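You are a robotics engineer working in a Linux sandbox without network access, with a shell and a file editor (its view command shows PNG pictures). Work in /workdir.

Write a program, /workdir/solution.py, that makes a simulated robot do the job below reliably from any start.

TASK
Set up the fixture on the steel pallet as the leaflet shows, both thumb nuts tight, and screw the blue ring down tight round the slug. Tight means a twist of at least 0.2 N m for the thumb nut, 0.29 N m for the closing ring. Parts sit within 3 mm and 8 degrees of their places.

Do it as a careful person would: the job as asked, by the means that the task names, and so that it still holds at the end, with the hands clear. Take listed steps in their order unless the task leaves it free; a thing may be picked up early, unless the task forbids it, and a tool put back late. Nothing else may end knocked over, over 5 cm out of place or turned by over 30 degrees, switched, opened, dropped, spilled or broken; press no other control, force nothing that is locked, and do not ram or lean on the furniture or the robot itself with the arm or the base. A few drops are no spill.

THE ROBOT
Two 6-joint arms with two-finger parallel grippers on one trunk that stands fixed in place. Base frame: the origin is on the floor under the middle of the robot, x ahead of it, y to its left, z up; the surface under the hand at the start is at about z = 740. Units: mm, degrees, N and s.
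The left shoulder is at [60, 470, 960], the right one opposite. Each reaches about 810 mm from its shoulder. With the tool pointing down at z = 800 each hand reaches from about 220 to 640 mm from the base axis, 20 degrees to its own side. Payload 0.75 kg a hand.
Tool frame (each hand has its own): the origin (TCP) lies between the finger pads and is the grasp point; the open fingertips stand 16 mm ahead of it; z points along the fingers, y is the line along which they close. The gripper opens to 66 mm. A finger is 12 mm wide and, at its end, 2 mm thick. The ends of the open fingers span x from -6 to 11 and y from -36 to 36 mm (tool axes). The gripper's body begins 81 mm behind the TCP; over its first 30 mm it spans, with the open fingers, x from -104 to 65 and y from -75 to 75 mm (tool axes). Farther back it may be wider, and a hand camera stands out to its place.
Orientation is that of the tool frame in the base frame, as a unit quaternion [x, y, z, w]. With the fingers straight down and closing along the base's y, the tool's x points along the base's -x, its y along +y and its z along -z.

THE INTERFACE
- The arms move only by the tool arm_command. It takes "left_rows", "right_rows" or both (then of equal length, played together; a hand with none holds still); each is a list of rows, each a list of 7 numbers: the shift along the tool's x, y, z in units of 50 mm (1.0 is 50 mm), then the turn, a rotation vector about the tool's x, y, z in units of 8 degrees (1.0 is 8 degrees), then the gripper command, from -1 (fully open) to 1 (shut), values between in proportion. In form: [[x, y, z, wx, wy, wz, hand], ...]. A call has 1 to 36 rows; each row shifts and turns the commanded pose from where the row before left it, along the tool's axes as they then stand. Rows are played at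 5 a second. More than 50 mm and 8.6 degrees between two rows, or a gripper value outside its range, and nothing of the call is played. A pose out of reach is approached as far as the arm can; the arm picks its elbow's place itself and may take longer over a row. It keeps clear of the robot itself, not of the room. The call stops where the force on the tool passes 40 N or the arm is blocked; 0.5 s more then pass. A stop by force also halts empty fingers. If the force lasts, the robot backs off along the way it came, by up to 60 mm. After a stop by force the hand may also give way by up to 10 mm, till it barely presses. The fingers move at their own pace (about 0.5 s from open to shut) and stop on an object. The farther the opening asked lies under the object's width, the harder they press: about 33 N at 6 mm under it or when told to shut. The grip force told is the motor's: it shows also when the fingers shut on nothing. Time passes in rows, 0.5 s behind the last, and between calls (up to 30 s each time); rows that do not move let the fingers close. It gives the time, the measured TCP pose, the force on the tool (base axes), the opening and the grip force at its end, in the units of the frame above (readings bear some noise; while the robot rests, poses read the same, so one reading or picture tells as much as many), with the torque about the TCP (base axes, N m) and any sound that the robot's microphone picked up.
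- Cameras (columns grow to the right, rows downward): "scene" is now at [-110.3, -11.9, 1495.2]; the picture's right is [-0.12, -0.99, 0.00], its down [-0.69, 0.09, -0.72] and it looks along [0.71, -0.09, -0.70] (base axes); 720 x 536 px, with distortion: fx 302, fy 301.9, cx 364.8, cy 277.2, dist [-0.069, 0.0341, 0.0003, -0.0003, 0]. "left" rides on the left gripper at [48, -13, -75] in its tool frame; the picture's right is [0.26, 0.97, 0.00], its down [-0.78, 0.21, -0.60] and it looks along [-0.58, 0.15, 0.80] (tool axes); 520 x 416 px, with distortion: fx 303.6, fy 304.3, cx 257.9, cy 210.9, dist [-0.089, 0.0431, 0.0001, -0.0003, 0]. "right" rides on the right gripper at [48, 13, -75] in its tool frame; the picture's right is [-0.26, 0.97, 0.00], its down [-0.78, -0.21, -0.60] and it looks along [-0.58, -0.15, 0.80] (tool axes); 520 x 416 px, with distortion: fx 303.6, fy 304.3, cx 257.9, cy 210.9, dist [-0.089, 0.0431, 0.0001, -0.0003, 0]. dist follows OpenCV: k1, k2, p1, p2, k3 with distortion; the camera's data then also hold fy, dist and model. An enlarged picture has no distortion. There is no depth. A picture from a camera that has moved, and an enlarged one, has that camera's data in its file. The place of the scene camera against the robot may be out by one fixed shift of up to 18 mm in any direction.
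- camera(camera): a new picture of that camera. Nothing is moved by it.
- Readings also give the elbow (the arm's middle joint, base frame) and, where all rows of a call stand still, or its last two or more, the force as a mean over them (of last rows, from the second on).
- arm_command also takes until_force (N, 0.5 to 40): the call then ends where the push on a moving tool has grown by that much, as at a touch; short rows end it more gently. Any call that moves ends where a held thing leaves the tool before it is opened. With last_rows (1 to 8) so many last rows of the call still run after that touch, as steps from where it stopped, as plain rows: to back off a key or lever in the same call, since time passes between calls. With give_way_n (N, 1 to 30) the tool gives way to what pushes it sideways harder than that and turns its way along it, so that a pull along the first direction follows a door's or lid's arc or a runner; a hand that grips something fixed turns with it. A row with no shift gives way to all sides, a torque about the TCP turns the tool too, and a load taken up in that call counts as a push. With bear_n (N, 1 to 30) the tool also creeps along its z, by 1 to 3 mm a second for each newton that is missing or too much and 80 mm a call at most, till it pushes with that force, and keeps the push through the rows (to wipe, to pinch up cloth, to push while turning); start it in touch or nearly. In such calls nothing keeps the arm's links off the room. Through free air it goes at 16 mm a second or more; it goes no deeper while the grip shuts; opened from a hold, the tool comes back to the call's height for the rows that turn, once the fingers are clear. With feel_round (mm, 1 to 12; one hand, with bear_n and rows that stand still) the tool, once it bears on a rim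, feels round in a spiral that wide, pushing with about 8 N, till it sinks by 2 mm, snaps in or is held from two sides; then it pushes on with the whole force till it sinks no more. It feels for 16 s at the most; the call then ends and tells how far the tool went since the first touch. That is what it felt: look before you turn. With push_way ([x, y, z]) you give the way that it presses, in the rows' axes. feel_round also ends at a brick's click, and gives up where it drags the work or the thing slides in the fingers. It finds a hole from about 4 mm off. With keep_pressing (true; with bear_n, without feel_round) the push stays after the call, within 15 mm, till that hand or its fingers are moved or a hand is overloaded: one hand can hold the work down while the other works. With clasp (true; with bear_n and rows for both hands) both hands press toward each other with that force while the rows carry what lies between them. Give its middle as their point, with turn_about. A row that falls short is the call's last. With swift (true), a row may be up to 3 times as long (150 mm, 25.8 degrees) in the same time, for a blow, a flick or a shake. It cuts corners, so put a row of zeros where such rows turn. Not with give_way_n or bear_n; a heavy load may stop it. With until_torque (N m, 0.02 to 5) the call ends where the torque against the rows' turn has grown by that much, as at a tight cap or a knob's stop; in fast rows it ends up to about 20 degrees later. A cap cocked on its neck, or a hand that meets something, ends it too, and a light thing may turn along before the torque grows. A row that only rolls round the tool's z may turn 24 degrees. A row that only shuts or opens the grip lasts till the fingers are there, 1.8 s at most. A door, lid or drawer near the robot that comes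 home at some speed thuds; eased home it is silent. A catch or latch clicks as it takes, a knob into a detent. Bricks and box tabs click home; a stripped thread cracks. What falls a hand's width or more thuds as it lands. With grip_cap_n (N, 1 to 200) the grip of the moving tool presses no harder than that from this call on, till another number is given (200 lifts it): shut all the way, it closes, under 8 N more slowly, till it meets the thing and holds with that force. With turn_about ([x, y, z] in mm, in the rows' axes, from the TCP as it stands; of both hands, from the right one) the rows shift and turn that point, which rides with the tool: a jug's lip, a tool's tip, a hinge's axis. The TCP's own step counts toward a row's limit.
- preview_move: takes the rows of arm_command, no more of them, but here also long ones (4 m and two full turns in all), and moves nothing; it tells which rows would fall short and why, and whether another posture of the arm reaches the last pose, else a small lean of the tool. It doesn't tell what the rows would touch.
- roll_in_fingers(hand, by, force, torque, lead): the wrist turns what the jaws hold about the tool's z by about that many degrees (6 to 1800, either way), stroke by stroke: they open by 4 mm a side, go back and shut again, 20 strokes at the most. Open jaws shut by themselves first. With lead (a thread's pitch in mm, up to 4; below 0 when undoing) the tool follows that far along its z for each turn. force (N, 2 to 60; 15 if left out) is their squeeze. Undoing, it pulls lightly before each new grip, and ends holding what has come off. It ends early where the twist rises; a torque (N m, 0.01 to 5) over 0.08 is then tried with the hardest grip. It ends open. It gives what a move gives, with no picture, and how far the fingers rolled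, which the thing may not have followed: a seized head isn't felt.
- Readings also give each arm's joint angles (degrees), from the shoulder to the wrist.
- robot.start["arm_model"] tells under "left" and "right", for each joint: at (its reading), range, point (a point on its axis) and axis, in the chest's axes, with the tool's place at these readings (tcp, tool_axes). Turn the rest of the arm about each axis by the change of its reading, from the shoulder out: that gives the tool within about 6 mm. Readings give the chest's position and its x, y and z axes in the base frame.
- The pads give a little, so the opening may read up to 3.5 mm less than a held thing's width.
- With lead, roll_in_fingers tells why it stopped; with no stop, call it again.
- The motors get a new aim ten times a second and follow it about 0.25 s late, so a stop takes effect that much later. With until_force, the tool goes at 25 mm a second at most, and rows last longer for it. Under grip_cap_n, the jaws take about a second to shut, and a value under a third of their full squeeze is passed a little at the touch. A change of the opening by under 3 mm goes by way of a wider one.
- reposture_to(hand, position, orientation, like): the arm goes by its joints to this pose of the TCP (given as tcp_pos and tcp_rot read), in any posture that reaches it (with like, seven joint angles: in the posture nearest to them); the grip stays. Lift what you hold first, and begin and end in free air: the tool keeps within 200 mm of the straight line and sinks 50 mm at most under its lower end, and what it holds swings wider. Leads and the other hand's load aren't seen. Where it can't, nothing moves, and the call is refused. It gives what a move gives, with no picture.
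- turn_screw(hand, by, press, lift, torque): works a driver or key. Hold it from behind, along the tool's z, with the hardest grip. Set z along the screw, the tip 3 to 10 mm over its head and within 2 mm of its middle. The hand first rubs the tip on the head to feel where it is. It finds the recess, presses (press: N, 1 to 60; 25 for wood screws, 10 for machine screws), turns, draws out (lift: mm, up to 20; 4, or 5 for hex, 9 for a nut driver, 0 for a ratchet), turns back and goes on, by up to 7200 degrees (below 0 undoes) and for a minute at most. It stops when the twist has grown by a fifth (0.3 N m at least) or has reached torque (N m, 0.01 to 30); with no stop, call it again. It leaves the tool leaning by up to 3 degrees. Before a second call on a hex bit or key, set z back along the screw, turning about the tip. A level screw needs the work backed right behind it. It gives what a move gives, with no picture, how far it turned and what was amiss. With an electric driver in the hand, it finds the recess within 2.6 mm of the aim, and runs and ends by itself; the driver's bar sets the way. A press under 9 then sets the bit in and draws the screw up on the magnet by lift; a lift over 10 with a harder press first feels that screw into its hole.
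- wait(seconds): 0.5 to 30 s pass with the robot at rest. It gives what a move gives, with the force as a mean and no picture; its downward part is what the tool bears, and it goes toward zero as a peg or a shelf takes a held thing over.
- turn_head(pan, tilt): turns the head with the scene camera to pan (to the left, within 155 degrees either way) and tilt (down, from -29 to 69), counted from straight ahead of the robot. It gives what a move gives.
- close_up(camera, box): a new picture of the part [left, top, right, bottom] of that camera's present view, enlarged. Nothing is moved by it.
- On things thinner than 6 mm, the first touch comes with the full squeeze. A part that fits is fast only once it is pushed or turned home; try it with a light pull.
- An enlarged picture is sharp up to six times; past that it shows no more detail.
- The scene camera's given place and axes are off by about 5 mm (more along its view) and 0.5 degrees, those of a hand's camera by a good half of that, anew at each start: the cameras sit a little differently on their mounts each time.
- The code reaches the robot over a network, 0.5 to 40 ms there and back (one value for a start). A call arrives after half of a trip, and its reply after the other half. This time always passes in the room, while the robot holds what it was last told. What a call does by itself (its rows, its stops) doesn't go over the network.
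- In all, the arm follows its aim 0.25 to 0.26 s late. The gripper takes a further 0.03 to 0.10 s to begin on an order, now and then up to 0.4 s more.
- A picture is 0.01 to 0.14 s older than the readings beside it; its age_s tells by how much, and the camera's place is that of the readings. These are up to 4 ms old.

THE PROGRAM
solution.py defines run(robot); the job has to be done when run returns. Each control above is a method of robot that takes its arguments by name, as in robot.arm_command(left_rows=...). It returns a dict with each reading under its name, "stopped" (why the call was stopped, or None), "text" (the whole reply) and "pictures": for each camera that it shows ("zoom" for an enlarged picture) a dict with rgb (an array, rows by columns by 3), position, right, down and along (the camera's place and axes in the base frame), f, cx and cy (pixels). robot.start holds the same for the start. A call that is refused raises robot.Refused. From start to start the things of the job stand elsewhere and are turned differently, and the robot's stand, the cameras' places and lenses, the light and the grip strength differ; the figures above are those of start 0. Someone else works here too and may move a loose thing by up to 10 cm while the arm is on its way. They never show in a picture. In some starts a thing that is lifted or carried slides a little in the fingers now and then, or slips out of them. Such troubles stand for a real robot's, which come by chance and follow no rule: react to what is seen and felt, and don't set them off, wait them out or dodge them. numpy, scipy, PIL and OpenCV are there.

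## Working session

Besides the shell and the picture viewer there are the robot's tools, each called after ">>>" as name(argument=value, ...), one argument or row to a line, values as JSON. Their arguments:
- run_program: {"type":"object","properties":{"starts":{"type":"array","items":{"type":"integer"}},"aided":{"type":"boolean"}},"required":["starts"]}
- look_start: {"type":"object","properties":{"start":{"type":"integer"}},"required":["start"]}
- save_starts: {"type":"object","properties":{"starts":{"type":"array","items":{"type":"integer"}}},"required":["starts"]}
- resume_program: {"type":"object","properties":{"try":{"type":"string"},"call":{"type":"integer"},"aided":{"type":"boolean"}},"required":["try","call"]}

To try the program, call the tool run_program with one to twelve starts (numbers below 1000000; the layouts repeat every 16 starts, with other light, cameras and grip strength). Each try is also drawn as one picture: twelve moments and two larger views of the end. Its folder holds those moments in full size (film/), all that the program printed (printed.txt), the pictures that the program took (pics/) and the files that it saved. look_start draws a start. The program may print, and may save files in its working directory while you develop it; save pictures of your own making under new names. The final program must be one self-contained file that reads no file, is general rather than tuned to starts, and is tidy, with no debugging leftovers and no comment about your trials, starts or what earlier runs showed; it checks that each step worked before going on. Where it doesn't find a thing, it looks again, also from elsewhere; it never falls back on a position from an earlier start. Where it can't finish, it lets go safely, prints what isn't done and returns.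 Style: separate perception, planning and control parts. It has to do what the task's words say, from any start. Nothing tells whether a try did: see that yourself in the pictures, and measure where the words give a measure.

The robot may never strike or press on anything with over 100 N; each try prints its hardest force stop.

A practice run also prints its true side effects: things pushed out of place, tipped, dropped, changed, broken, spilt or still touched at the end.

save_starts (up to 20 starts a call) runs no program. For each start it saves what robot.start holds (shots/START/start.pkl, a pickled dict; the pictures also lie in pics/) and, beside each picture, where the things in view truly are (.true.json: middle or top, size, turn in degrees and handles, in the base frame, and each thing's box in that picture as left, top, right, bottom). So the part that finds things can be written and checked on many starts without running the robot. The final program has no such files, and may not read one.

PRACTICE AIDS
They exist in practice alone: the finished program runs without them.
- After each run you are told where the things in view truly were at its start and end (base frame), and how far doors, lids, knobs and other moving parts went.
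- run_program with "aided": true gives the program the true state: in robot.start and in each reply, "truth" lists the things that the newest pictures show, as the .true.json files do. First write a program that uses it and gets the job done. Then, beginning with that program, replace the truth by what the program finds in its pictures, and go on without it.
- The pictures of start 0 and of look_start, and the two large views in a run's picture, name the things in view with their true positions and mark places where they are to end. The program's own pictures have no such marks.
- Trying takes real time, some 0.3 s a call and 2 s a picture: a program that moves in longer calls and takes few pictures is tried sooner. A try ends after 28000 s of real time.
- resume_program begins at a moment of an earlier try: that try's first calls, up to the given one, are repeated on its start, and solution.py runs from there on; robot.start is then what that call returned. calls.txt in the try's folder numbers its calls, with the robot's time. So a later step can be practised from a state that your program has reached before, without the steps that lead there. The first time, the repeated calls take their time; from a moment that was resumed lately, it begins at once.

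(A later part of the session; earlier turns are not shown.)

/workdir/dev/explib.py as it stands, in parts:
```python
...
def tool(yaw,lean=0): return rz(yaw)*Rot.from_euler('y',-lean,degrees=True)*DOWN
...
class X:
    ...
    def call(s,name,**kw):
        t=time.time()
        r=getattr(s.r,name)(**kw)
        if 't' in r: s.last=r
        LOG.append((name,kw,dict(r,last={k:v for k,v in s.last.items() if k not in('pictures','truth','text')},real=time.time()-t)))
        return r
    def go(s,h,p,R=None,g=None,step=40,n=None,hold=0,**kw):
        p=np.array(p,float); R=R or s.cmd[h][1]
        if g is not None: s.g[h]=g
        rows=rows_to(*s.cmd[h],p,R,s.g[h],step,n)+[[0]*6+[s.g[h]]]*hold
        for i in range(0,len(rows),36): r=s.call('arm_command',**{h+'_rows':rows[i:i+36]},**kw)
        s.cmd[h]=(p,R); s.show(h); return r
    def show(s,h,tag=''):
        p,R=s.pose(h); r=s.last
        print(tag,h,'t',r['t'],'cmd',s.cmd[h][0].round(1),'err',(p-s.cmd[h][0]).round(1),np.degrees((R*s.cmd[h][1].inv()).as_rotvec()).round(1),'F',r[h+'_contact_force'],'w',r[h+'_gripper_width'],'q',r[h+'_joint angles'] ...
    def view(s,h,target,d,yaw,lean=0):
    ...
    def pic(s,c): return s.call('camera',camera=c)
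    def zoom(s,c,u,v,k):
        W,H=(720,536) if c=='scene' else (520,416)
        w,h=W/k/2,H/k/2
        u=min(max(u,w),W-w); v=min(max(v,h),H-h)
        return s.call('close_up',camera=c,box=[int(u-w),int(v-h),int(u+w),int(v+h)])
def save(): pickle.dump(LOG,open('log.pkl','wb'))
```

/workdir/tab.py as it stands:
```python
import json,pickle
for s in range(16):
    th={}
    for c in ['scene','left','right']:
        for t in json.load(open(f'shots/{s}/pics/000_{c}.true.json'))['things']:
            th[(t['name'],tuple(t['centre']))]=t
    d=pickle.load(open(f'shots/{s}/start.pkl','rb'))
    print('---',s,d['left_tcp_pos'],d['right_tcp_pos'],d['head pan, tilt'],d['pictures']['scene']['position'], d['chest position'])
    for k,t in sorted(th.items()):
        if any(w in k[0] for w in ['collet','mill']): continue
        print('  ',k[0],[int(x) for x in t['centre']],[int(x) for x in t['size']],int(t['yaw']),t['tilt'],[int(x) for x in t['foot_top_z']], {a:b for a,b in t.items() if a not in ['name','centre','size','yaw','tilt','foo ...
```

View /workdir/v/a.png

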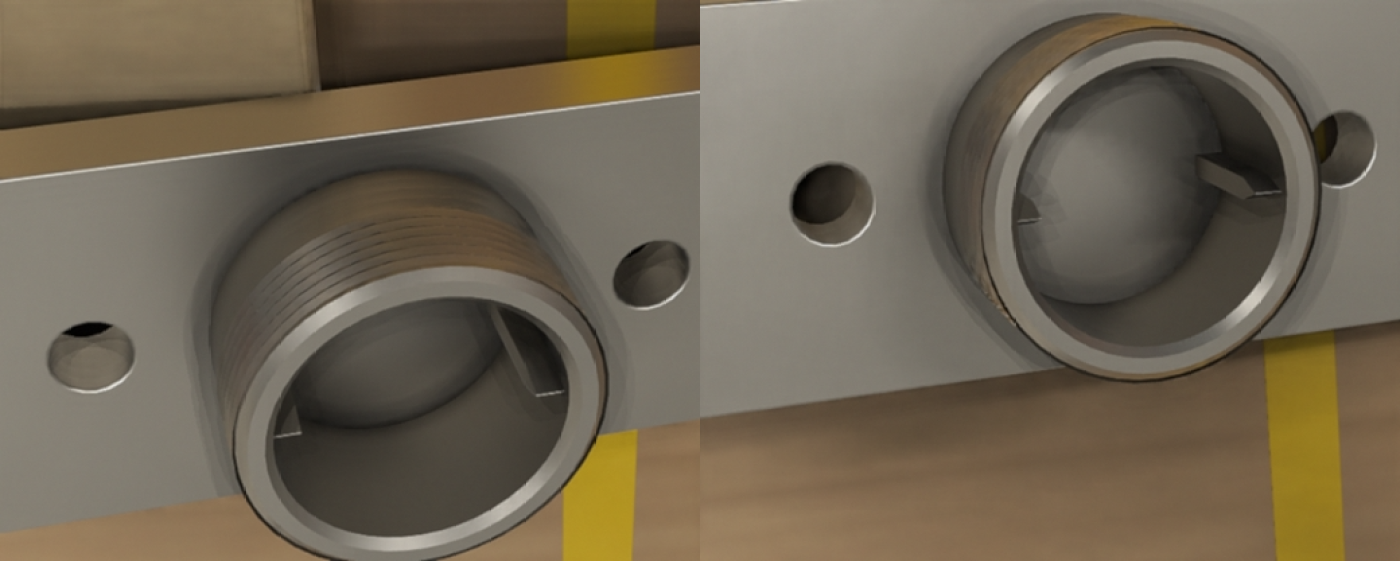

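```bash
cd /workdir; python3 -c "
import pickle,collections,numpy as np
L=pickle.load(open('runs/004_start0/log.pkl','rb'))
d=collections.defaultdict(list)
for n,kw,r in L[1:]: d[n].append(r['real'])
for k,v in d.items(): print(k,len(v),np.mean(v).round(2),np.max(v).round(2))
"
cat > dev/e2.py <<'E'
def run(robot):
    x=X(robot)
    x.go('left',[330,470,1030],tool(0)); x.go('right',[330,-470,1030],tool(0))
    x.call('turn_head',pan=3,tilt=52)
    x.pic('scene')
    for v in (277-44,277+44):
        for u in (365-118,365,365+118): x.zoom('scene',u,v,6)
    save()
E
cat dev/explib.py dev/e2.py > solution.py
```

```text
arm_command 63 0.9 2.88
wait 1 2.21 2.21
camera 8 1.22 1.63
close_up 14 0.86 1.34
```

>>> run_program(
  starts=[0,1,2,3,4,5,6,7,8,9,10,11],
  aided=true,
)

```text
start 0: the program ran to its end; ended at 6 s after 10 calls; force stops 0; side effects: none; picture: runs/005_start0/film.png
truly, at the start (base frame, mm): dowel pin middle [330.0, -83.0, 778.0], turned 179.0 degrees; dowel pin middle [284.0, 174.0, 778.0], turned 12.0 degrees; riser plate middle [395.0, 135.0, 765.0], turned -90.0 degrees; chuck body middle [541.0, 228.0, 775.0], turned -93.0 degrees; soft jaw middle [400.0, -185.0, 777.0], turned -90.0 degrees; soft jaw middle [400.0, -260.0, 777.0], turned -90.0 degrees; slim aluminium slug middle [534.0, -77.0, 787.0], turned 17.0 degrees; thumb nut middle [533.0, -345.0, 748.0], turned 95.0 degrees; thumb nut middle [487.0, -65.0, 766.0], turned 14.0 degrees; closing ring middle [445.0, -339.0, 765.0], turned 173.0 degrees; steel pallet middle [400.0, -50.0, 792.0], turned -90.0 degrees; fixture kit board middle [410.0, -50.0, 759.0], turned -90.0 degrees; knurled collet nut middle [490.0, 330.0, 752.0], turned 90.0 degrees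; knurled collet nut middle [556.0, 330.0, 752.0], turned 90.0 degrees; white banded end mill middle [509.0, 399.0, 781.0], turned -90.0 degrees
truly, at the end (base frame, mm): dowel pin middle [330.0, -83.0, 778.0], turned 179.0 degrees; dowel pin middle [284.0, 174.0, 778.0], turned 12.0 degrees; riser plate middle [395.0, 135.0, 765.0], turned -90.0 degrees; chuck body middle [541.0, 228.0, 775.0], turned -93.0 degrees; soft jaw middle [400.0, -185.0, 777.0], turned -90.0 degrees; soft jaw middle [400.0, -260.0, 777.0], turned -90.0 degrees; slim aluminium slug middle [534.0, -77.0, 787.0], turned 17.0 degrees; thumb nut middle [533.0, -345.0, 748.0], turned 95.0 degrees; thumb nut middle [487.0, -65.0, 766.0], turned 14.0 degrees; closing ring middle [445.0, -339.0, 765.0], turned 173.0 degrees; white banded end mill middle [509.0, 399.0, 781.0], turned -90.0 degrees; yellow collet middle [509.0, 451.0, 760.0], turned -90.0 degrees; yellow banded spot drill middle [557.0, 399.0, 781.0], turned -90.0 degrees; knurled collet nut middle [490.0, 330.0, 752.0], turned 90.0 degrees; blue collet middle [557.0, 451.0, 760.0], turned -90.0 degrees; red banded ball mill middle [605.0, 399.0, 781.0], turned -90.0 degrees
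 left t 2.8 cmd [ 330.  470. 1030.] err [ 1.6 -0.2 -3. ] [-0.9  0.5  0.1] F [6.2, -0.7, 1.9] w 66.0 q [-0.6, -15.7, 0.0, 113.1, 0.9, 83.2, -0.6] 
 right t 4.9 cmd [ 330. -470. 1030.] err [ 2.3  1.3 -3.1] [ 0.7  0.5 -0.1] F [4.7, -0.5, 0.9] w 66.0 q [-0.3, -15.7, 0.0, 113.0, 0.7, 83.1, -0.3]

start 1: the program ran to its end; ended at 6 s after 10 calls; force stops 0; side effects: none; picture: runs/005_start1/film.png
truly, at the start (base frame, mm): dowel pin middle [369.0, -3.0, 778.0], turned -20.0 degrees; dowel pin middle [320.0, -109.0, 778.0], turned -105.0 degrees; riser plate middle [459.0, 202.0, 765.0], turned -99.0 degrees; chuck body middle [554.0, 88.0, 776.0], turned 96.0 degrees; soft jaw middle [450.0, -135.0, 777.0], turned -90.0 degrees; soft jaw middle [450.0, -210.0, 777.0], turned -90.0 degrees; slim aluminium slug middle [276.0, 36.0, 753.0], turned -91.0 degrees; thumb nut middle [327.0, -219.0, 766.0], turned -82.0 degrees; thumb nut middle [489.0, -199.0, 766.0], turned -169.0 degrees; closing ring middle [584.0, -204.0, 773.0], turned 154.0 degrees; steel pallet middle [450.0, 0.0, 792.0], turned -90.0 degrees; fixture kit board middle [460.0, 0.0, 759.0], turned -90.0 degrees; knurled collet nut middle [540.0, 380.0, 752.0], turned 90.0 degrees; knurled collet nut middle [606.0, 380.0, 752.0], turned 90.0 degrees; fixture leaflet middle [765.0, 66.0, 873.0], turned -87.0 degrees; white banded end mill middle [559.0, 449.0, 781.0], turned -90.0 degrees
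truly, at the end (base frame, mm): dowel pin middle [369.0, -3.0, 778.0], turned -20.0 degrees; dowel pin middle [320.0, -109.0, 778.0], turned -105.0 degrees; riser plate middle [459.0, 202.0, 765.0], turned -99.0 degrees; chuck body middle [554.0, 88.0, 776.0], turned 96.0 degrees; soft jaw middle [450.0, -135.0, 777.0], turned -90.0 degrees; soft jaw middle [450.0, -210.0, 777.0], turned -90.0 degrees; slim aluminium slug middle [276.0, 36.0, 753.0], turned -91.0 degrees; thumb nut middle [327.0, -219.0, 766.0], turned -82.0 degrees; thumb nut middle [489.0, -199.0, 766.0], turned -169.0 degrees; closing ring middle [584.0, -204.0, 773.0], turned 154.0 degrees; white banded end mill middle [559.0, 449.0, 781.0], turned -90.0 degrees; yellow collet middle [559.0, 501.0, 760.0], turned -90.0 degrees; knurled collet nut middle [540.0, 380.0, 752.0], turned 90.0 degrees; yellow banded spot drill middle [607.0, 449.0, 781.0], turned -90.0 degrees; blue collet middle [607.0, 501.0, 760.0], turned -90.0 degrees; knurled collet nut middle [606.0, 380.0, 752.0], turned 90.0 degrees
 left t 2.5 cmd [ 330.  470. 1030.] err [ 1.1 -1.  -5.6] [-0.7  0.8  0. ] F [4.6, 0.4, -0.3] w 66.0 q [-0.3, -15.6, 0.0, 113.4, 0.7, 83.0, -0.5] 
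 right t 4.6 cmd [ 330. -470. 1030.] err [ 3.5  2.  -4. ] [0.5 0.5 0.3] F [4.5, -0.2, -0.4] w 66.1 q [0.0, -15.5, 0.0, 113.0, 0.5, 82.9, -0.4]

start 2: the program ran to its end; ended at 6 s after 10 calls; force stops 0; side effects: none; picture: runs/005_start2/film.png
truly, at the start (base frame, mm): dowel pin middle [347.0, -24.0, 778.0], turned 150.0 degrees; dowel pin middle [380.0, -202.0, 778.0], turned 134.0 degrees; riser plate middle [450.0, 164.0, 765.0], turned -78.0 degrees; chuck body middle [582.0, 219.0, 776.0], turned 178.0 degrees; soft jaw middle [450.0, -185.0, 777.0], turned -90.0 degrees; soft jaw middle [450.0, -260.0, 777.0], turned -90.0 degrees; slim aluminium slug middle [411.0, -353.0, 752.0], turned 0.0 degrees; thumb nut middle [333.0, -337.0, 748.0], turned -134.0 degrees; thumb nut middle [622.0, -308.0, 751.0], turned -49.0 degrees; closing ring middle [315.0, -172.0, 773.0], turned -107.0 degrees; steel pallet middle [450.0, -50.0, 792.0], turned -90.0 degrees; fixture kit board middle [460.0, -50.0, 759.0], turned -90.0 degrees; knurled collet nut middle [540.0, 330.0, 752.0], turned 90.0 degrees
truly, at the end (base frame, mm): dowel pin middle [347.0, -24.0, 778.0], turned 150.0 degrees; dowel pin middle [380.0, -202.0, 778.0], turned 134.0 degrees; riser plate middle [450.0, 164.0, 765.0], turned -78.0 degrees; chuck body middle [582.0, 219.0, 776.0], turned 178.0 degrees; soft jaw middle [450.0, -185.0, 777.0], turned -90.0 degrees; soft jaw middle [450.0, -260.0, 777.0], turned -90.0 degrees; slim aluminium slug middle [411.0, -353.0, 752.0], turned 0.0 degrees; thumb nut middle [333.0, -337.0, 748.0], turned -134.0 degrees; thumb nut middle [622.0, -308.0, 751.0], turned -49.0 degrees; closing ring middle [315.0, -172.0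, 773.0], turned -107.0 degrees; white banded end mill middle [559.0, 399.0, 781.0], turned -90.0 degrees; yellow collet middle [559.0, 451.0, 760.0], turned -90.0 degrees; knurled collet nut middle [540.0, 330.0, 752.0], turned 90.0 degrees; yellow banded spot drill middle [607.0, 399.0, 781.0], turned -90.0 degrees; blue collet middle [607.0, 451.0, 760.0], turned -90.0 degrees; knurled collet nut middle [606.0, 330.0, 752.0], turned 90.0 degrees
 left t 2.6 cmd [ 330.  470. 1030.] err [ 0.8  0.  -2.9] [-0.7  0.9 -0.1] F [5.3, 0.4, 2.4] w 65.7 q [-0.5, -15.7, 0.0, 113.0, 0.7, 83.6, -0.7] 
 right t 4.3 cmd [ 330. -470. 1030.] err [ 2.1  1.1 -2.9] [0.3 1.  0.2] F [5.1, -0.5, 2.4] w 65.9 q [0.0, -15.3, 0.0, 112.7, 0.3, 83.7, -0.3]

start 3: the program ran to its end; ended at 6 s after 10 calls; force stops 0; side effects: none; picture: runs/005_start3/film.png
truly, at the start (base frame, mm): dowel pin middle [308.0, 190.0, 778.0], turned 180.0 degrees; dowel pin middle [443.0, -64.0, 778.0], turned 172.0 degrees; riser plate middle [409.0, 323.0, 765.0], turned -99.0 degrees; chuck body middle [555.0, 125.0, 776.0], turned -80.0 degrees; soft jaw middle [400.0, -85.0, 777.0], turned -90.0 degrees; soft jaw middle [400.0, -160.0, 777.0], turned -90.0 degrees; slim aluminium slug middle [295.0, 109.0, 787.0], turned -136.0 degrees; thumb nut middle [536.0, -202.0, 766.0], turned 107.0 degrees; thumb nut middle [452.0, -105.0, 766.0], turned 51.0 degrees; closing ring middle [294.0, 3.0, 773.0], turned -180.0 degrees; steel pallet middle [400.0, 50.0, 792.0], turned -90.0 degrees; fixture kit board middle [410.0, 50.0, 759.0], turned -90.0 degrees; knurled collet nut middle [490.0, 430.0, 752.0], turned 90.0 degrees; white banded end mill middle [509.0, 499.0, 781.0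], turned -90.0 degrees; knurled collet nut middle [556.0, 430.0, 752.0], turned 90.0 degrees
truly, at the end (base frame, mm): dowel pin middle [308.0, 190.0, 778.0], turned 180.0 degrees; dowel pin middle [443.0, -64.0, 778.0], turned 172.0 degrees; riser plate middle [409.0, 323.0, 765.0], turned -99.0 degrees; chuck body middle [555.0, 125.0, 776.0], turned -80.0 degrees; soft jaw middle [400.0, -85.0, 777.0], turned -90.0 degrees; soft jaw middle [400.0, -160.0, 777.0], turned -90.0 degrees; slim aluminium slug middle [295.0, 109.0, 787.0], turned -136.0 degrees; thumb nut middle [536.0, -202.0, 766.0], turned 107.0 degrees; thumb nut middle [452.0, -105.0, 766.0], turned 51.0 degrees; closing ring middle [294.0, 3.0, 773.0], turned -180.0 degrees; white banded end mill middle [509.0, 499.0, 781.0], turned -90.0 degrees; knurled collet nut middle [490.0, 430.0, 752.0], turned 90.0 degrees; yellow collet middle [509.0, 551.0, 760.0], turned -90.0 degrees; yellow banded spot drill middle [557.0, 499.0, 781.0], turned -90.0 degrees; knurled collet nut middle [556.0, 430.0, 752.0], turned 90.0 degrees; blue collet middle [557.0, 551.0, 760.0], turned -90.0 degrees
 left t 1.9 cmd [ 330.  470. 1030.] err [ 3.3 -3.6 -2.7] [-0.3  0.7 -0.1] F [3.9, 0.0, 1.7] w 65.7 q [0.5, -15.3, 0.0, 112.6, 0.4, 83.5, 0.3] 
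 right t 4.5 cmd [ 330. -470. 1030.] err [ 0.7 -0.9 -0.1] [0.8 0.2 0.2] F [5.7, 0.5, 0.8] w 66.0 q [-0.8, -16.2, 0.0, 112.9, 0.8, 83.6, -1.1]

start 4: the program ran to its end; ended at 6 s after 10 calls; force stops 0; side effects: none; picture: runs/005_start4/film.png
truly, at the start (base frame, mm): dowel pin middle [412.0, 249.0, 778.0], turned 80.0 degrees; dowel pin middle [333.0, 281.0, 778.0], turned 109.0 degrees; riser plate middle [507.0, 227.0, 765.0], turned -84.0 degrees; chuck body middle [635.0, 161.0, 768.0], turned 94.0 degrees; soft jaw middle [450.0, -85.0, 777.0], turned -90.0 degrees; soft jaw middle [450.0, -160.0, 777.0], turned -90.0 degrees; slim aluminium slug middle [397.0, 165.0, 787.0], turned -135.0 degrees; thumb nut middle [605.0, -49.0, 766.0], turned 146.0 degrees; thumb nut middle [446.0, -240.0, 748.0], turned -163.0 degrees; closing ring middle [529.0, -202.0, 773.0], turned -160.0 degrees; steel pallet middle [450.0, 50.0, 792.0], turned -90.0 degrees; fixture kit board middle [460.0, 50.0, 759.0], turned -90.0 degrees; knurled collet nut middle [540.0, 430.0, 752.0], turned 90.0 degrees; knurled collet nut middle [606.0, 430.0, 752.0], turned 90.0 degrees; white banded end mill middle [559.0, 499.0, 781.0], turned -90.0 degrees; fixture leaflet middle [794.0, 127.0, 873.0], turned -92.0 degrees
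truly, at the end (base frame, mm): dowel pin middle [412.0, 249.0, 778.0], turned 80.0 degrees; dowel pin middle [333.0, 281.0, 778.0], turned 109.0 degrees; riser plate middle [507.0, 227.0, 765.0], turned -84.0 degrees; chuck body middle [635.0, 161.0, 768.0], turned 94.0 degrees; soft jaw middle [450.0, -85.0, 777.0], turned -90.0 degrees; soft jaw middle [450.0, -160.0, 777.0], turned -90.0 degrees; slim aluminium slug middle [397.0, 165.0, 787.0], turned -135.0 degrees; thumb nut middle [605.0, -49.0, 766.0], turned 146.0 degrees; thumb nut middle [446.0, -240.0, 748.0], turned -163.0 degrees; closing ring middle [529.0, -202.0, 773.0], turned -160.0 degrees; white banded end mill middle [559.0, 499.0, 781.0], turned -90.0 degrees; knurled collet nut middle [540.0, 430.0, 752.0], turned 90.0 degrees; yellow collet middle [559.0, 551.0, 760.0], turned -90.0 degrees; yellow banded spot drill middle [607.0, 499.0, 781.0], turned -90.0 degrees; knurled collet nut middle [606.0, 430.0, 752.0], turned 90.0 degrees; blue collet middle [607.0, 551.0, 760.0], turned -90.0 degrees
 left t 2.1 cmd [ 330.  470. 1030.] err [ 2.   2.  -0.8] [-0.5  0.5  0. ] F [4.6, -0.1, 1.1] w 65.8 q [-0.8, -15.7, 0.0, 112.6, 0.5, 83.7, -0.9] 
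 right t 5.0 cmd [ 330. -470. 1030.] err [ 1.6 -0.3 -3.5] [0.8 0.5 0.1] F [3.2, 0.2, 2.3] w 65.9 q [-0.6, -15.7, 0.0, 113.1, 0.8, 83.2, -0.9]

start 5: the program ran to its end; ended at 6 s after 10 calls; force stops 0; side effects: none; picture: runs/005_start5/film.png
truly, at the start (base frame, mm): dowel pin middle [362.0, 30.0, 778.0], turned -169.0 degrees; dowel pin middle [417.0, -46.0, 778.0], turned 78.0 degrees; riser plate middle [445.0, 285.0, 765.0], turned -90.0 degrees; chuck body middle [577.0, 253.0, 776.0], turned 85.0 degrees; soft jaw middle [450.0, -35.0, 777.0], turned -90.0 degrees; soft jaw middle [450.0, -110.0, 777.0], turned -90.0 degrees; slim aluminium slug middle [399.0, -142.0, 787.0], turned -51.0 degrees; thumb nut middle [299.0, -103.0, 752.0], turned 42.0 degrees; thumb nut middle [518.0, -152.0, 766.0], turned -25.0 degrees; closing ring middle [608.0, 111.0, 773.0], turned 152.0 degrees; steel pallet middle [450.0, 100.0, 792.0], turned -90.0 degrees; fixture kit board middle [460.0, 100.0, 759.0], turned -90.0 degrees; knurled collet nut middle [540.0, 480.0, 752.0], turned 90.0 degrees; knurled collet nut middle [606.0, 480.0, 752.0], turned 90.0 degrees
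truly, at the end (base frame, mm): dowel pin middle [362.0, 30.0, 778.0], turned -169.0 degrees; dowel pin middle [417.0, -46.0, 778.0], turned 78.0 degrees; riser plate middle [445.0, 285.0, 765.0], turned -90.0 degrees; chuck body middle [577.0, 253.0, 776.0], turned 85.0 degrees; soft jaw middle [450.0, -35.0, 777.0], turned -90.0 degrees; soft jaw middle [450.0, -110.0, 777.0], turned -90.0 degrees; slim aluminium slug middle [399.0, -142.0, 787.0], turned -51.0 degrees; thumb nut middle [299.0, -103.0, 752.0], turned 42.0 degrees; thumb nut middle [518.0, -152.0, 766.0], turned -25.0 degrees; closing ring middle [608.0, 111.0, 773.0], turned 152.0 degrees; knurled collet nut middle [540.0, 480.0, 752.0], turned 90.0 degrees; white banded end mill middle [559.0, 549.0, 781.0], turned -90.0 degrees; yellow collet middle [559.0, 601.0, 760.0], turned -90.0 degrees; yellow banded spot drill middle [607.0, 549.0, 781.0], turned -90.0 degrees; knurled collet nut middle [606.0, 480.0, 752.0], turned 90.0 degrees; blue collet middle [607.0, 601.0, 760.0], turned -90.0 degrees
 left t 2.1 cmd [ 330.  470. 1030.] err [ 6.2 -2.1 -6.4] [-0.5  0.3  0. ] F [4.9, 0.2, 0.1] w 66.0 q [0.0, -14.9, 0.0, 113.0, 0.5, 82.3, -0.1] 
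 right t 4.6 cmd [ 330. -470. 1030.] err [ 0.9  1.  -4.3] [0.7 0.6 0.1] F [4.1, 0.1, 1.4] w 65.9 q [-0.3, -15.8, 0.0, 113.4, 0.7, 83.0, -0.6]

start 6: the program ran to its end; ended at 6 s after 10 calls; force stops 0; side effects: none; picture: runs/005_start6/film.png
truly, at the start (base frame, mm): dowel pin middle [286.0, 112.0, 778.0], turned 42.0 degrees; dowel pin middle [304.0, 58.0, 778.0], turned 28.0 degrees; riser plate middle [395.0, 135.0, 765.0], turned -90.0 degrees; chuck body middle [550.0, 54.0, 776.0], turned 78.0 degrees; soft jaw middle [400.0, -185.0, 777.0], turned -90.0 degrees; soft jaw middle [400.0, -260.0, 777.0], turned -90.0 degrees; slim aluminium slug middle [577.0, -174.0, 769.0], turned -46.0 degrees; thumb nut middle [304.0, -135.0, 766.0], turned 148.0 degrees; thumb nut middle [337.0, -307.0, 766.0], turned -104.0 degrees; closing ring middle [576.0, -75.0, 767.0], turned 103.0 degrees; steel pallet middle [400.0, -50.0, 792.0], turned -90.0 degrees; fixture kit board middle [410.0, -50.0, 759.0], turned -90.0 degrees; fixture leaflet middle [745.0, -114.0, 873.0], turned -89.0 degrees
truly, at the end (base frame, mm): dowel pin middle [286.0, 112.0, 778.0], turned 42.0 degrees; dowel pin middle [304.0, 58.0, 778.0], turned 28.0 degrees; riser plate middle [395.0, 135.0, 765.0], turned -90.0 degrees; chuck body middle [550.0, 54.0, 776.0], turned 78.0 degrees; soft jaw middle [400.0, -185.0, 777.0], turned -90.0 degrees; soft jaw middle [400.0, -260.0, 777.0], turned -90.0 degrees; slim aluminium slug middle [577.0, -174.0, 769.0], turned -46.0 degrees; thumb nut middle [304.0, -135.0, 766.0], turned 148.0 degrees; thumb nut middle [337.0, -307.0, 766.0], turned -104.0 degrees; closing ring middle [576.0, -75.0, 767.0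], turned 103.0 degrees; white banded end mill middle [509.0, 399.0, 781.0], turned -90.0 degrees; yellow collet middle [509.0, 451.0, 760.0], turned -90.0 degrees; yellow banded spot drill middle [557.0, 399.0, 781.0], turned -90.0 degrees; knurled collet nut middle [490.0, 330.0, 752.0], turned 90.0 degrees; blue collet middle [557.0, 451.0, 760.0], turned -90.0 degrees; red banded ball mill middle [605.0, 399.0, 781.0], turned -90.0 degrees
 left t 2.8 cmd [ 330.  470. 1030.] err [ 1.4  0.  -4.4] [-0.8  0.6 -0.1] F [3.1, -0.1, 2.2] w 66.0 q [-0.6, -15.7, 0.0, 113.3, 0.8, 83.0, -0.8] 
 right t 4.8 cmd [ 330. -470. 1030.] err [ 2.  -0.1 -1.8] [0.5 0.3 0.1] F [4.0, -0.4, 1.0] w 66.5 q [-0.4, -15.9, 0.0, 113.0, 0.4, 83.2, -0.6]

start 7: the program ran to its end; ended at 5 s after 10 calls; force stops 0; side effects: none; picture: runs/005_start7/film.png
truly, at the start (base frame, mm): dowel pin middle [289.0, 209.0, 778.0], turned -46.0 degrees; dowel pin middle [288.0, 171.0, 778.0], turned -62.0 degrees; riser plate middle [402.0, 250.0, 760.0], turned 79.0 degrees; chuck body middle [508.0, 73.0, 776.0], turned 93.0 degrees; soft jaw middle [400.0, -185.0, 777.0], turned -90.0 degrees; soft jaw middle [400.0, -260.0, 777.0], turned -90.0 degrees; slim aluminium slug middle [466.0, -270.0, 787.0], turned 25.0 degrees; thumb nut middle [511.0, -337.0, 748.0], turned -120.0 degrees; thumb nut middle [585.0, -286.0, 748.0], turned 55.0 degrees; closing ring middle [572.0, -193.0, 768.0], turned 120.0 degrees; steel pallet middle [400.0, -50.0, 792.0], turned -90.0 degrees; fixture kit board middle [410.0, -50.0, 759.0], turned -90.0 degrees; knurled collet nut middle [490.0, 330.0, 752.0], turned 90.0 degrees; knurled collet nut middle [556.0, 330.0, 752.0],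 turned 90.0 degrees; white banded end mill middle [509.0, 399.0, 781.0], turned -90.0 degrees; yellow banded spot drill middle [557.0, 399.0, 781.0], turned -90.0 degrees
truly, at the end (base frame, mm): dowel pin middle [289.0, 209.0, 778.0], turned -46.0 degrees; dowel pin middle [288.0, 171.0, 778.0], turned -62.0 degrees; riser plate middle [402.0, 250.0, 760.0], turned 79.0 degrees; chuck body middle [508.0, 73.0, 776.0], turned 93.0 degrees; soft jaw middle [400.0, -185.0, 777.0], turned -90.0 degrees; soft jaw middle [400.0, -260.0, 777.0], turned -90.0 degrees; slim aluminium slug middle [466.0, -270.0, 787.0], turned 25.0 degrees; thumb nut middle [511.0, -337.0, 748.0], turned -120.0 degrees; thumb nut middle [585.0, -286.0, 748.0], turned 55.0 degrees; closing ring middle [572.0, -193.0, 768.0], turned 120.0 degrees; white banded end mill middle [509.0, 399.0, 781.0], turned -90.0 degrees; yellow collet middle [509.0, 451.0, 760.0], turned -90.0 degrees; yellow banded spot drill middle [557.0, 399.0, 781.0], turned -90.0 degrees; knurled collet nut middle [490.0, 330.0, 752.0], turned 90.0 degrees; blue collet middle [557.0, 451.0, 760.0], turned -90.0 degrees; red banded ball mill middle [605.0, 399.0, 781.0], turned -90.0 degrees
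 left t 2.4 cmd [ 330.  470. 1030.] err [ 4.7  0.4 -3.5] [-0.6  0.6 -0.1] F [3.6, 0.8, 1.1] w 66.1 q [-0.5, -15.1, 0.0, 112.5, 0.6, 83.2, -0.7] 
 right t 4.1 cmd [ 330. -470. 1030.] err [ 3.   1.8 -2.5] [0.5 0.2 0.1] F [4.1, 0.0, 1.6] w 66.1 q [0.1, -15.7, 0.0, 112.9, 0.4, 83.0, 0.0]

start 8: the program ran to its end; ended at 6 s after 10 calls; force stops 0; side effects: none; picture: runs/005_start8/film.png
truly, at the start (base frame, mm): dowel pin middle [365.0, -55.0, 778.0], turned -90.0 degrees; dowel pin middle [567.0, -119.0, 778.0], turned -92.0 degrees; riser plate middle [380.0, 180.0, 760.0], turned -180.0 degrees; chuck body middle [619.0, 98.0, 774.0], turned 104.0 degrees; soft jaw middle [450.0, -235.0, 777.0], turned -90.0 degrees; soft jaw middle [450.0, -310.0, 777.0], turned -90.0 degrees; slim aluminium slug middle [262.0, -270.0, 752.0], turned -90.0 degrees; thumb nut middle [434.0, 43.0, 766.0], turned 103.0 degrees; thumb nut middle [532.0, -172.0, 766.0], turned -19.0 degrees; closing ring middle [400.0, -275.0, 773.0], turned 180.0 degrees; steel pallet middle [450.0, -100.0, 792.0], turned -90.0 degrees; fixture kit board middle [460.0, -100.0, 759.0], turned -90.0 degrees; knurled collet nut middle [540.0, 280.0, 752.0], turned 90.0 degrees; knurled collet nut middle [606.0, 280.0, 752.0], turned 90.0 degrees; white banded end mill middle [559.0, 349.0, 781.0], turned -90.0 degrees; yellow banded spot drill middle [607.0, 349.0, 781.0], turned -90.0 degrees
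truly, at the end (base frame, mm): dowel pin middle [365.0, -55.0, 778.0], turned -90.0 degrees; dowel pin middle [567.0, -119.0, 778.0], turned -92.0 degrees; riser plate middle [380.0, 180.0, 760.0], turned -180.0 degrees; chuck body middle [619.0, 98.0, 774.0], turned 104.0 degrees; soft jaw middle [450.0, -235.0, 777.0], turned -90.0 degrees; soft jaw middle [450.0, -310.0, 777.0], turned -90.0 degrees; slim aluminium slug middle [262.0, -270.0, 752.0], turned -90.0 degrees; thumb nut middle [434.0, 43.0, 766.0], turned 103.0 degrees; thumb nut middle [532.0, -172.0, 766.0], turned -19.0 degrees; closing ring middle [400.0, -275.0, 773.0], turned 180.0 degrees; white banded end mill middle [559.0, 349.0, 781.0], turned -90.0 degrees; yellow collet middle [559.0, 401.0, 760.0], turned -90.0 degrees; yellow banded spot drill middle [607.0, 349.0, 781.0], turned -90.0 degrees; blue collet middle [607.0, 401.0, 760.0], turned -90.0 degrees; knurled collet nut middle [540.0, 280.0, 752.0], turned 90.0 degrees; red collet middle [655.0, 401.0, 760.0], turned -90.0 degrees
 left t 2.8 cmd [ 330.  470. 1030.] err [ 3.3 -3.1 -4. ] [-0.7  0.5  0. ] F [3.9, -0.5, 1.1] w 66.2 q [0.1, -15.5, 0.0, 113.0, 0.8, 82.9, 0.0] 
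 right t 4.5 cmd [ 330. -470. 1030.] err [-0.4  0.7 -2.1] [0.2 0.9 0.3] F [3.6, -0.2, 0.8] w 65.9 q [0.0, -15.9, 0.0, 113.0, 0.2, 83.8, -0.4]

start 9: the program ran to its end; ended at 6 s after 10 calls; force stops 0; side effects: none; picture: runs/005_start9/film.png
truly, at the start (base frame, mm): dowel pin middle [395.0, 177.0, 778.0], turned 127.0 degrees; dowel pin middle [330.0, 141.0, 778.0], turned -80.0 degrees; riser plate middle [464.0, 268.0, 765.0], turned 139.0 degrees; chuck body middle [588.0, 126.0, 776.0], turned -84.0 degrees; soft jaw middle [450.0, -135.0, 777.0], turned -90.0 degrees; soft jaw middle [450.0, -210.0, 777.0], turned -90.0 degrees; slim aluminium slug middle [290.0, -186.0, 769.0], turned 164.0 degrees; thumb nut middle [347.0, 76.0, 766.0], turned 152.0 degrees; thumb nut middle [356.0, -248.0, 766.0], turned 75.0 degrees; closing ring middle [602.0, -143.0, 773.0], turned -105.0 degrees; steel pallet middle [450.0, 0.0, 792.0], turned -90.0 degrees; fixture kit board middle [460.0, 0.0, 759.0], turned -90.0 degrees; knurled collet nut middle [540.0, 380.0, 752.0], turned 90.0 degrees; knurled collet nut middle [606.0, 380.0, 752.0], turned 90.0 degrees; white banded end mill middle [559.0, 449.0, 781.0], turned -90.0 degrees
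truly, at the end (base frame, mm): dowel pin middle [395.0, 177.0, 778.0], turned 127.0 degrees; dowel pin middle [330.0, 141.0, 778.0], turned -80.0 degrees; riser plate middle [464.0, 268.0, 765.0], turned 139.0 degrees; chuck body middle [588.0, 126.0, 776.0], turned -84.0 degrees; soft jaw middle [450.0, -135.0, 777.0], turned -90.0 degrees; soft jaw middle [450.0, -210.0, 777.0], turned -90.0 degrees; slim aluminium slug middle [290.0, -186.0, 769.0], turned 164.0 degrees; thumb nut middle [347.0, 76.0, 766.0], turned 152.0 degrees; thumb nut middle [356.0, -248.0, 766.0], turned 75.0 degrees; closing ring middle [602.0, -143.0, 773.0], turned -105.0 degrees; white banded end mill middle [559.0, 449.0, 781.0], turned -90.0 degrees; yellow collet middle [559.0, 501.0, 760.0], turned -90.0 degrees; knurled collet nut middle [540.0, 380.0, 752.0], turned 90.0 degrees; yellow banded spot drill middle [607.0, 449.0, 781.0], turned -90.0 degrees; blue collet middle [607.0, 501.0, 760.0], turned -90.0 degrees; knurled collet nut middle [606.0, 380.0, 752.0], turned 90.0 degrees
 left t 2.5 cmd [ 330.  470. 1030.] err [ 2.3 -1.3 -3.3] [-0.6  0.9 -0.2] F [2.5, 0.9, -1.1] w 65.9 q [-0.2, -15.3, 0.0, 112.7, 0.6, 83.5, -0.5] 
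 right t 4.9 cmd [ 330. -470. 1030.] err [ 2.1 -0.8 -1.9] [0.7 0.5 0. ] F [5.0, -0.2, 0.6] w 65.9 q [-0.7, -15.8, 0.0, 112.9, 0.7, 83.4, -0.9]

start 10: the program ran to its end; ended at 6 s after 10 calls; force stops 0; side effects: none; picture: runs/005_start10/film.png
truly, at the start (base frame, mm): dowel pin middle [336.0, 259.0, 778.0], turned 87.0 degrees; dowel pin middle [322.0, 197.0, 778.0], turned -19.0 degrees; riser plate middle [448.0, 212.0, 765.0], turned -96.0 degrees; chuck body middle [548.0, 265.0, 776.0], turned -109.0 degrees; soft jaw middle [450.0, -135.0, 777.0], turned -90.0 degrees; soft jaw middle [450.0, -210.0, 777.0], turned -90.0 degrees; slim aluminium slug middle [314.0, 60.0, 787.0], turned -5.0 degrees; thumb nut middle [346.0, -39.0, 766.0], turned -119.0 degrees; thumb nut middle [638.0, -223.0, 748.0], turned 8.0 degrees; closing ring middle [622.0, -54.0, 768.0], turned 56.0 degrees; steel pallet middle [450.0, 0.0, 792.0], turned -90.0 degrees; fixture kit board middle [460.0, 0.0, 759.0], turned -90.0 degrees; knurled collet nut middle [540.0, 380.0, 752.0], turned 90.0 degrees; white banded end mill middle [559.0, 449.0, 781.0], turned -90.0 degrees; knurled collet nut middle [606.0, 380.0, 752.0], turned 90.0 degrees; yellow banded spot drill middle [607.0, 449.0, 781.0], turned -90.0 degrees
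truly, at the end (base frame, mm): dowel pin middle [336.0, 259.0, 778.0], turned 87.0 degrees; dowel pin middle [322.0, 197.0, 778.0], turned -19.0 degrees; riser plate middle [448.0, 212.0, 765.0], turned -96.0 degrees; chuck body middle [548.0, 265.0, 776.0], turned -109.0 degrees; soft jaw middle [450.0, -135.0, 777.0], turned -90.0 degrees; soft jaw middle [450.0, -210.0, 777.0], turned -90.0 degrees; slim aluminium slug middle [314.0, 60.0, 787.0], turned -5.0 degrees; thumb nut middle [346.0, -39.0, 766.0], turned -119.0 degrees; thumb nut middle [638.0, -223.0, 748.0], turned 8.0 degrees; closing ring middle [622.0, -54.0, 768.0], turned 56.0 degrees; white banded end mill middle [559.0, 449.0, 781.0], turned -90.0 degrees; yellow collet middle [559.0, 501.0, 760.0], turned -90.0 degrees; knurled collet nut middle [540.0, 380.0, 752.0], turned 90.0 degrees; yellow banded spot drill middle [607.0, 449.0, 781.0], turned -90.0 degrees; blue collet middle [607.0, 501.0, 760.0], turned -90.0 degrees; knurled collet nut middle [606.0, 380.0, 752.0], turned 90.0 degrees
 left t 2.0 cmd [ 330.  470. 1030.] err [ 2.9 -1.  -4.3] [-0.6  0.3  0.1] F [4.5, 0.0, 1.5] w 66.2 q [-0.2, -15.6, 0.0, 113.1, 0.6, 82.8, -0.2] 
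 right t 4.3 cmd [ 330. -470. 1030.] err [ 2.6  1.3 -3.2] [0.7 0.3 0. ] F [4.4, -0.3, 1.1] w 65.8 q [-0.2, -15.7, 0.0, 113.1, 0.7, 83.0, -0.4]

start 11: the program ran to its end; ended at 6 s after 10 calls; force stops 0; side effects: none; picture: runs/005_start11/film.png
truly, at the start (base frame, mm): dowel pin middle [550.0, 166.0, 778.0], turned 25.0 degrees; dowel pin middle [504.0, 190.0, 778.0], turned 34.0 degrees; riser plate middle [379.0, 387.0, 765.0], turned 98.0 degrees; chuck body middle [544.0, 379.0, 776.0], turned -132.0 degrees; soft jaw middle [400.0, 15.0, 777.0], turned -90.0 degrees; soft jaw middle [400.0, -60.0, 777.0], turned -90.0 degrees; slim aluminium slug middle [365.0, 19.0, 787.0], turned -89.0 degrees; thumb nut middle [241.0, -79.0, 748.0], turned -178.0 degrees; thumb nut middle [451.0, -81.0, 766.0], turned -120.0 degrees; closing ring middle [511.0, -10.0, 773.0], turned 105.0 degrees; steel pallet middle [400.0, 150.0, 792.0], turned -90.0 degrees; knurled collet nut middle [490.0, 530.0, 752.0], turned 90.0 degrees; fixture kit board middle [410.0, 150.0, 759.0], turned -90.0 degrees; knurled collet nut middle [556.0, 530.0, 752.0], turned 90.0 degrees; white banded end mill middle [509.0, 599.0, 781.0], turned -90.0 degrees; knurled collet nut middle [622.0, 530.0, 752.0], turned 90.0 degrees
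truly, at the end (base frame, mm): dowel pin middle [550.0, 166.0, 778.0], turned 25.0 degrees; dowel pin middle [504.0, 190.0, 778.0], turned 34.0 degrees; riser plate middle [379.0, 387.0, 765.0], turned 98.0 degrees; chuck body middle [544.0, 379.0, 776.0], turned -132.0 degrees; soft jaw middle [400.0, 15.0, 777.0], turned -90.0 degrees; soft jaw middle [400.0, -60.0, 777.0], turned -90.0 degrees; slim aluminium slug middle [365.0, 19.0, 787.0], turned -89.0 degrees; thumb nut middle [241.0, -79.0, 748.0], turned -178.0 degrees; thumb nut middle [451.0, -81.0, 766.0], turned -120.0 degrees; closing ring middle [511.0, -10.0, 773.0], turned 105.0 degrees; knurled collet nut middle [490.0, 530.0, 752.0], turned 90.0 degrees; white banded end mill middle [509.0, 599.0, 781.0], turned -90.0 degrees; yellow banded spot drill middle [557.0, 599.0, 781.0], turned -90.0 degrees; knurled collet nut middle [556.0, 530.0, 752.0], turned 90.0 degrees; yellow collet middle [509.0, 651.0, 760.0], turned -90.0 degrees; red banded ball mill middle [605.0, 599.0, 781.0], turned -90.0 degrees
 left t 1.8 cmd [ 330.  470. 1030.] err [ 1.8 -0.4 -2.5] [-0.3 -0.1  0.1] F [4.1, -1.0, 1.6] w 65.8 q [-0.2, -16.1, 0.0, 113.3, 0.4, 82.8, -0.2] 
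 right t 4.5 cmd [ 330. -470. 1030.] err [-0.5  1.6 -2.8] [ 0.9  0.9 -0.1] F [3.4, 0.0, 1.4] w 66.0 q [-0.4, -15.9, 0.0, 113.1, 0.9, 83.7, -0.5]
```

```bash
cd /workdir
sed -i 's/        print(tag,h,/        print(file=TXT,*(tag,h,/; s/r\[.stopped.\] or ..)$/r["stopped"] or ""),flush=True)/' dev/explib.py; sed -i "s/^LOG=\[\]/LOG=[]; TXT=open('log.txt','w')/" dev/explib.py; grep -n TXT dev/explib.py; cat dev/explib.py dev/e2.py > solution.py
```

```text
3:LOG=[]; TXT=open('log.txt','w')
37:        print(file=TXT,*(tag,h,'t',r['t'],'cmd',s.cmd[h][0].round(1),'err',(p-s.cmd[h][0]).round(1),np.degrees((R*s.cmd[h][1].inv()).as_rotvec()).round(1),'F',r[h+'_contact_force'],'w',r[h+'_gripper_width'],'q',r[h+'_joint angles'],r["stopped"] or ""),flush=True)
```

>>> run_program(
  starts=[12,13,14,15],
  aided=true,
)

```text
start 12: the program ran to its end; ended at 6 s after 10 calls; force stops 0; side effects: none; picture: runs/006_start12/film.png
truly, at the start (base frame, mm): dowel pin middle [331.0, -130.0, 778.0], turned -25.0 degrees; dowel pin middle [491.0, -65.0, 778.0], turned -136.0 degrees; riser plate middle [348.0, 244.0, 759.0], turned 18.0 degrees; chuck body middle [541.0, 44.0, 776.0], turned -179.0 degrees; soft jaw middle [400.0, -185.0, 777.0], turned -90.0 degrees; soft jaw middle [400.0, -260.0, 777.0], turned -90.0 degrees; slim aluminium slug middle [444.0, -262.0, 787.0], turned 9.0 degrees; thumb nut middle [548.0, -303.0, 766.0], turned -1.0 degrees; thumb nut middle [358.0, -273.0, 766.0], turned -159.0 degrees; closing ring middle [553.0, -99.0, 773.0], turned -121.0 degrees; steel pallet middle [400.0, -50.0, 792.0], turned -90.0 degrees; fixture kit board middle [410.0, -50.0, 759.0], turned -90.0 degrees; fixture leaflet middle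 [730.0, 75.0, 873.0], turned -90.0 degrees; knurled collet nut middle [490.0, 330.0, 752.0], turned 90.0 degrees; knurled collet nut middle [556.0, 330.0, 752.0], turned 90.0 degrees
truly, at the end (base frame, mm): dowel pin middle [331.0, -130.0, 778.0], turned -25.0 degrees; dowel pin middle [491.0, -65.0, 778.0], turned -136.0 degrees; riser plate middle [348.0, 244.0, 759.0], turned 18.0 degrees; chuck body middle [541.0, 44.0, 776.0], turned -179.0 degrees; soft jaw middle [400.0, -185.0, 777.0], turned -90.0 degrees; soft jaw middle [400.0, -260.0, 777.0], turned -90.0 degrees; slim aluminium slug middle [444.0, -262.0, 787.0], turned 9.0 degrees; thumb nut middle [548.0, -303.0, 766.0], turned -1.0 degrees; thumb nut middle [358.0, -273.0, 766.0], turned -159.0 degrees; closing ring middle [553.0, -99.0, 773.0], turned -121.0 degrees; white banded end mill middle [509.0, 399.0, 781.0], turned -90.0 degrees; yellow collet middle [509.0, 451.0, 760.0], turned -90.0 degrees; yellow banded spot drill middle [557.0, 399.0, 781.0], turned -90.0 degrees; knurled collet nut middle [490.0, 330.0, 752.0], turned 90.0 degrees; blue collet middle [557.0, 451.0, 760.0], turned -90.0 degrees; red banded ball mill middle [605.0, 399.0, 781.0], turned -90.0 degrees

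start 13: the program ran to its end; ended at 6 s after 10 calls; force stops 0; side effects: none; picture: runs/006_start13/film.png
truly, at the start (base frame, mm): dowel pin middle [289.0, 188.0, 778.0], turned -116.0 degrees; dowel pin middle [322.0, 50.0, 778.0], turned 175.0 degrees; riser plate middle [395.0, 235.0, 765.0], turned -90.0 degrees; chuck body middle [510.0, 288.0, 776.0], turned 51.0 degrees; soft jaw middle [400.0, -85.0, 777.0], turned -90.0 degrees; soft jaw middle [400.0, -160.0, 777.0], turned -90.0 degrees; slim aluminium slug middle [475.0, -146.0, 787.0], turned -75.0 degrees; thumb nut middle [573.0, 63.0, 751.0], turned 36.0 degrees; thumb nut middle [536.0, -39.0, 766.0], turned 35.0 degrees; closing ring middle [263.0, -225.0, 765.0], turned 102.0 degrees; steel pallet middle [400.0, 50.0, 792.0], turned -90.0 degrees; knurled collet nut middle [490.0, 430.0, 752.0], turned 90.0 degrees; fixture kit board middle [410.0, 50.0, 759.0], turned -90.0 degrees; knurled collet nut middle [556.0, 430.0, 752.0], turned 90.0 degrees; white banded end mill middle [509.0, 499.0, 781.0], turned -90.0 degrees; yellow banded spot drill middle [557.0, 499.0, 781.0], turned -90.0 degrees
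truly, at the end (base frame, mm): dowel pin middle [289.0, 188.0, 778.0], turned -116.0 degrees; dowel pin middle [322.0, 50.0, 778.0], turned 175.0 degrees; riser plate middle [395.0, 235.0, 765.0], turned -90.0 degrees; chuck body middle [510.0, 288.0, 776.0], turned 51.0 degrees; soft jaw middle [400.0, -85.0, 777.0], turned -90.0 degrees; soft jaw middle [400.0, -160.0, 777.0], turned -90.0 degrees; slim aluminium slug middle [475.0, -146.0, 787.0], turned -75.0 degrees; thumb nut middle [573.0, 63.0, 751.0], turned 36.0 degrees; thumb nut middle [536.0, -39.0, 766.0], turned 35.0 degrees; closing ring middle [263.0, -225.0, 765.0], turned 102.0 degrees; white banded end mill middle [509.0, 499.0, 781.0], turned -90.0 degrees; knurled collet nut middle [490.0, 430.0, 752.0], turned 90.0 degrees; yellow collet middle [509.0, 551.0, 760.0], turned -90.0 degrees; yellow banded spot drill middle [557.0, 499.0, 781.0], turned -90.0 degrees; knurled collet nut middle [556.0, 430.0, 752.0], turned 90.0 degrees; blue collet middle [557.0, 551.0, 760.0], turned -90.0 degrees

start 14: the program ran to its end; ended at 6 s after 10 calls; force stops 0; side effects: none; picture: runs/006_start14/film.png
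truly, at the start (base frame, mm): dowel pin middle [470.0, 215.0, 778.0], turned -169.0 degrees; dowel pin middle [511.0, 215.0, 778.0], turned -15.0 degrees; riser plate middle [495.0, 315.0, 765.0], turned -27.0 degrees; chuck body middle [541.0, 16.0, 776.0], turned -97.0 degrees; soft jaw middle [400.0, -85.0, 777.0], turned -90.0 degrees; soft jaw middle [400.0, -160.0, 777.0], turned -90.0 degrees; slim aluminium slug middle [550.0, 171.0, 787.0], turned 94.0 degrees; thumb nut middle [417.0, -262.0, 748.0], turned -85.0 degrees; thumb nut middle [352.0, -160.0, 766.0], turned 86.0 degrees; closing ring middle [528.0, -173.0, 773.0], turned 92.0 degrees; steel pallet middle [400.0, 50.0, 792.0], turned -90.0 degrees; knurled collet nut middle [490.0, 430.0, 752.0], turned 90.0 degrees; fixture kit board middle [410.0, 50.0, 759.0], turned -90.0 degrees; knurled collet nut middle [556.0, 430.0, 752.0], turned 90.0 degrees; white banded end mill middle [509.0, 499.0, 781.0], turned -90.0 degrees; yellow banded spot drill middle [557.0, 499.0, 781.0], turned -90.0 degrees
truly, at the end (base frame, mm): dowel pin middle [470.0, 215.0, 778.0], turned -169.0 degrees; dowel pin middle [511.0, 215.0, 778.0], turned -15.0 degrees; riser plate middle [495.0, 315.0, 765.0], turned -27.0 degrees; chuck body middle [541.0, 16.0, 776.0], turned -97.0 degrees; soft jaw middle [400.0, -85.0, 777.0], turned -90.0 degrees; soft jaw middle [400.0, -160.0, 777.0], turned -90.0 degrees; slim aluminium slug middle [550.0, 171.0, 787.0], turned 94.0 degrees; thumb nut middle [417.0, -262.0, 748.0], turned -85.0 degrees; thumb nut middle [352.0, -160.0, 766.0], turned 86.0 degrees; closing ring middle [528.0, -173.0, 773.0], turned 92.0 degrees; white banded end mill middle [509.0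, 499.0, 781.0], turned -90.0 degrees; knurled collet nut middle [490.0, 430.0, 752.0], turned 90.0 degrees; yellow collet middle [509.0, 551.0, 760.0], turned -90.0 degrees; yellow banded spot drill middle [557.0, 499.0, 781.0], turned -90.0 degrees; knurled collet nut middle [556.0, 430.0, 752.0], turned 90.0 degrees; blue collet middle [557.0, 551.0, 760.0], turned -90.0 degrees

start 15: the program ran to its end; ended at 6 s after 10 calls; force stops 0; side effects: none; picture: runs/006_start15/film.png
truly, at the start (base frame, mm): dowel pin middle [328.0, 105.0, 778.0], turned 147.0 degrees; dowel pin middle [543.0, 86.0, 778.0], turned 111.0 degrees; riser plate middle [406.0, 192.0, 765.0], turned 90.0 degrees; chuck body middle [609.0, 257.0, 776.0], turned 105.0 degrees; soft jaw middle [450.0, -135.0, 777.0], turned -90.0 degrees; soft jaw middle [450.0, -210.0, 777.0], turned -90.0 degrees; slim aluminium slug middle [591.0, -157.0, 787.0], turned 148.0 degrees; thumb nut middle [530.0, -183.0, 766.0], turned 44.0 degrees; thumb nut middle [328.0, -152.0, 766.0], turned 10.0 degrees; closing ring middle [583.0, 20.0, 773.0], turned 59.0 degrees; steel pallet middle [450.0, 0.0, 792.0], turned -90.0 degrees; fixture kit board middle [460.0, 0.0, 759.0], turned -90.0 degrees
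truly, at the end (base frame, mm): dowel pin middle [328.0, 105.0, 778.0], turned 147.0 degrees; dowel pin middle [543.0, 86.0, 778.0], turned 111.0 degrees; riser plate middle [406.0, 192.0, 765.0], turned 90.0 degrees; chuck body middle [609.0, 257.0, 776.0], turned 105.0 degrees; soft jaw middle [450.0, -135.0, 777.0], turned -90.0 degrees; soft jaw middle [450.0, -210.0, 777.0], turned -90.0 degrees; slim aluminium slug middle [591.0, -157.0, 787.0], turned 148.0 degrees; thumb nut middle [530.0, -183.0, 766.0], turned 44.0 degrees; thumb nut middle [328.0, -152.0, 766.0], turned 10.0 degrees; closing ring middle [583.0, 20.0, 773.0], turned 59.0 degrees; white banded end mill middle [559.0, 449.0, 781.0], turned -90.0 degrees; yellow collet middle [559.0, 501.0, 760.0], turned -90.0 degrees; knurled collet nut middle [540.0, 380.0, 752.0], turned 90.0 degrees; yellow banded spot drill middle [607.0, 449.0, 781.0], turned -90.0 degrees; blue collet middle [607.0, 501.0, 760.0], turned -90.0 degrees; knurled collet nut middle [606.0, 380.0, 752.0], turned 90.0 degrees
```

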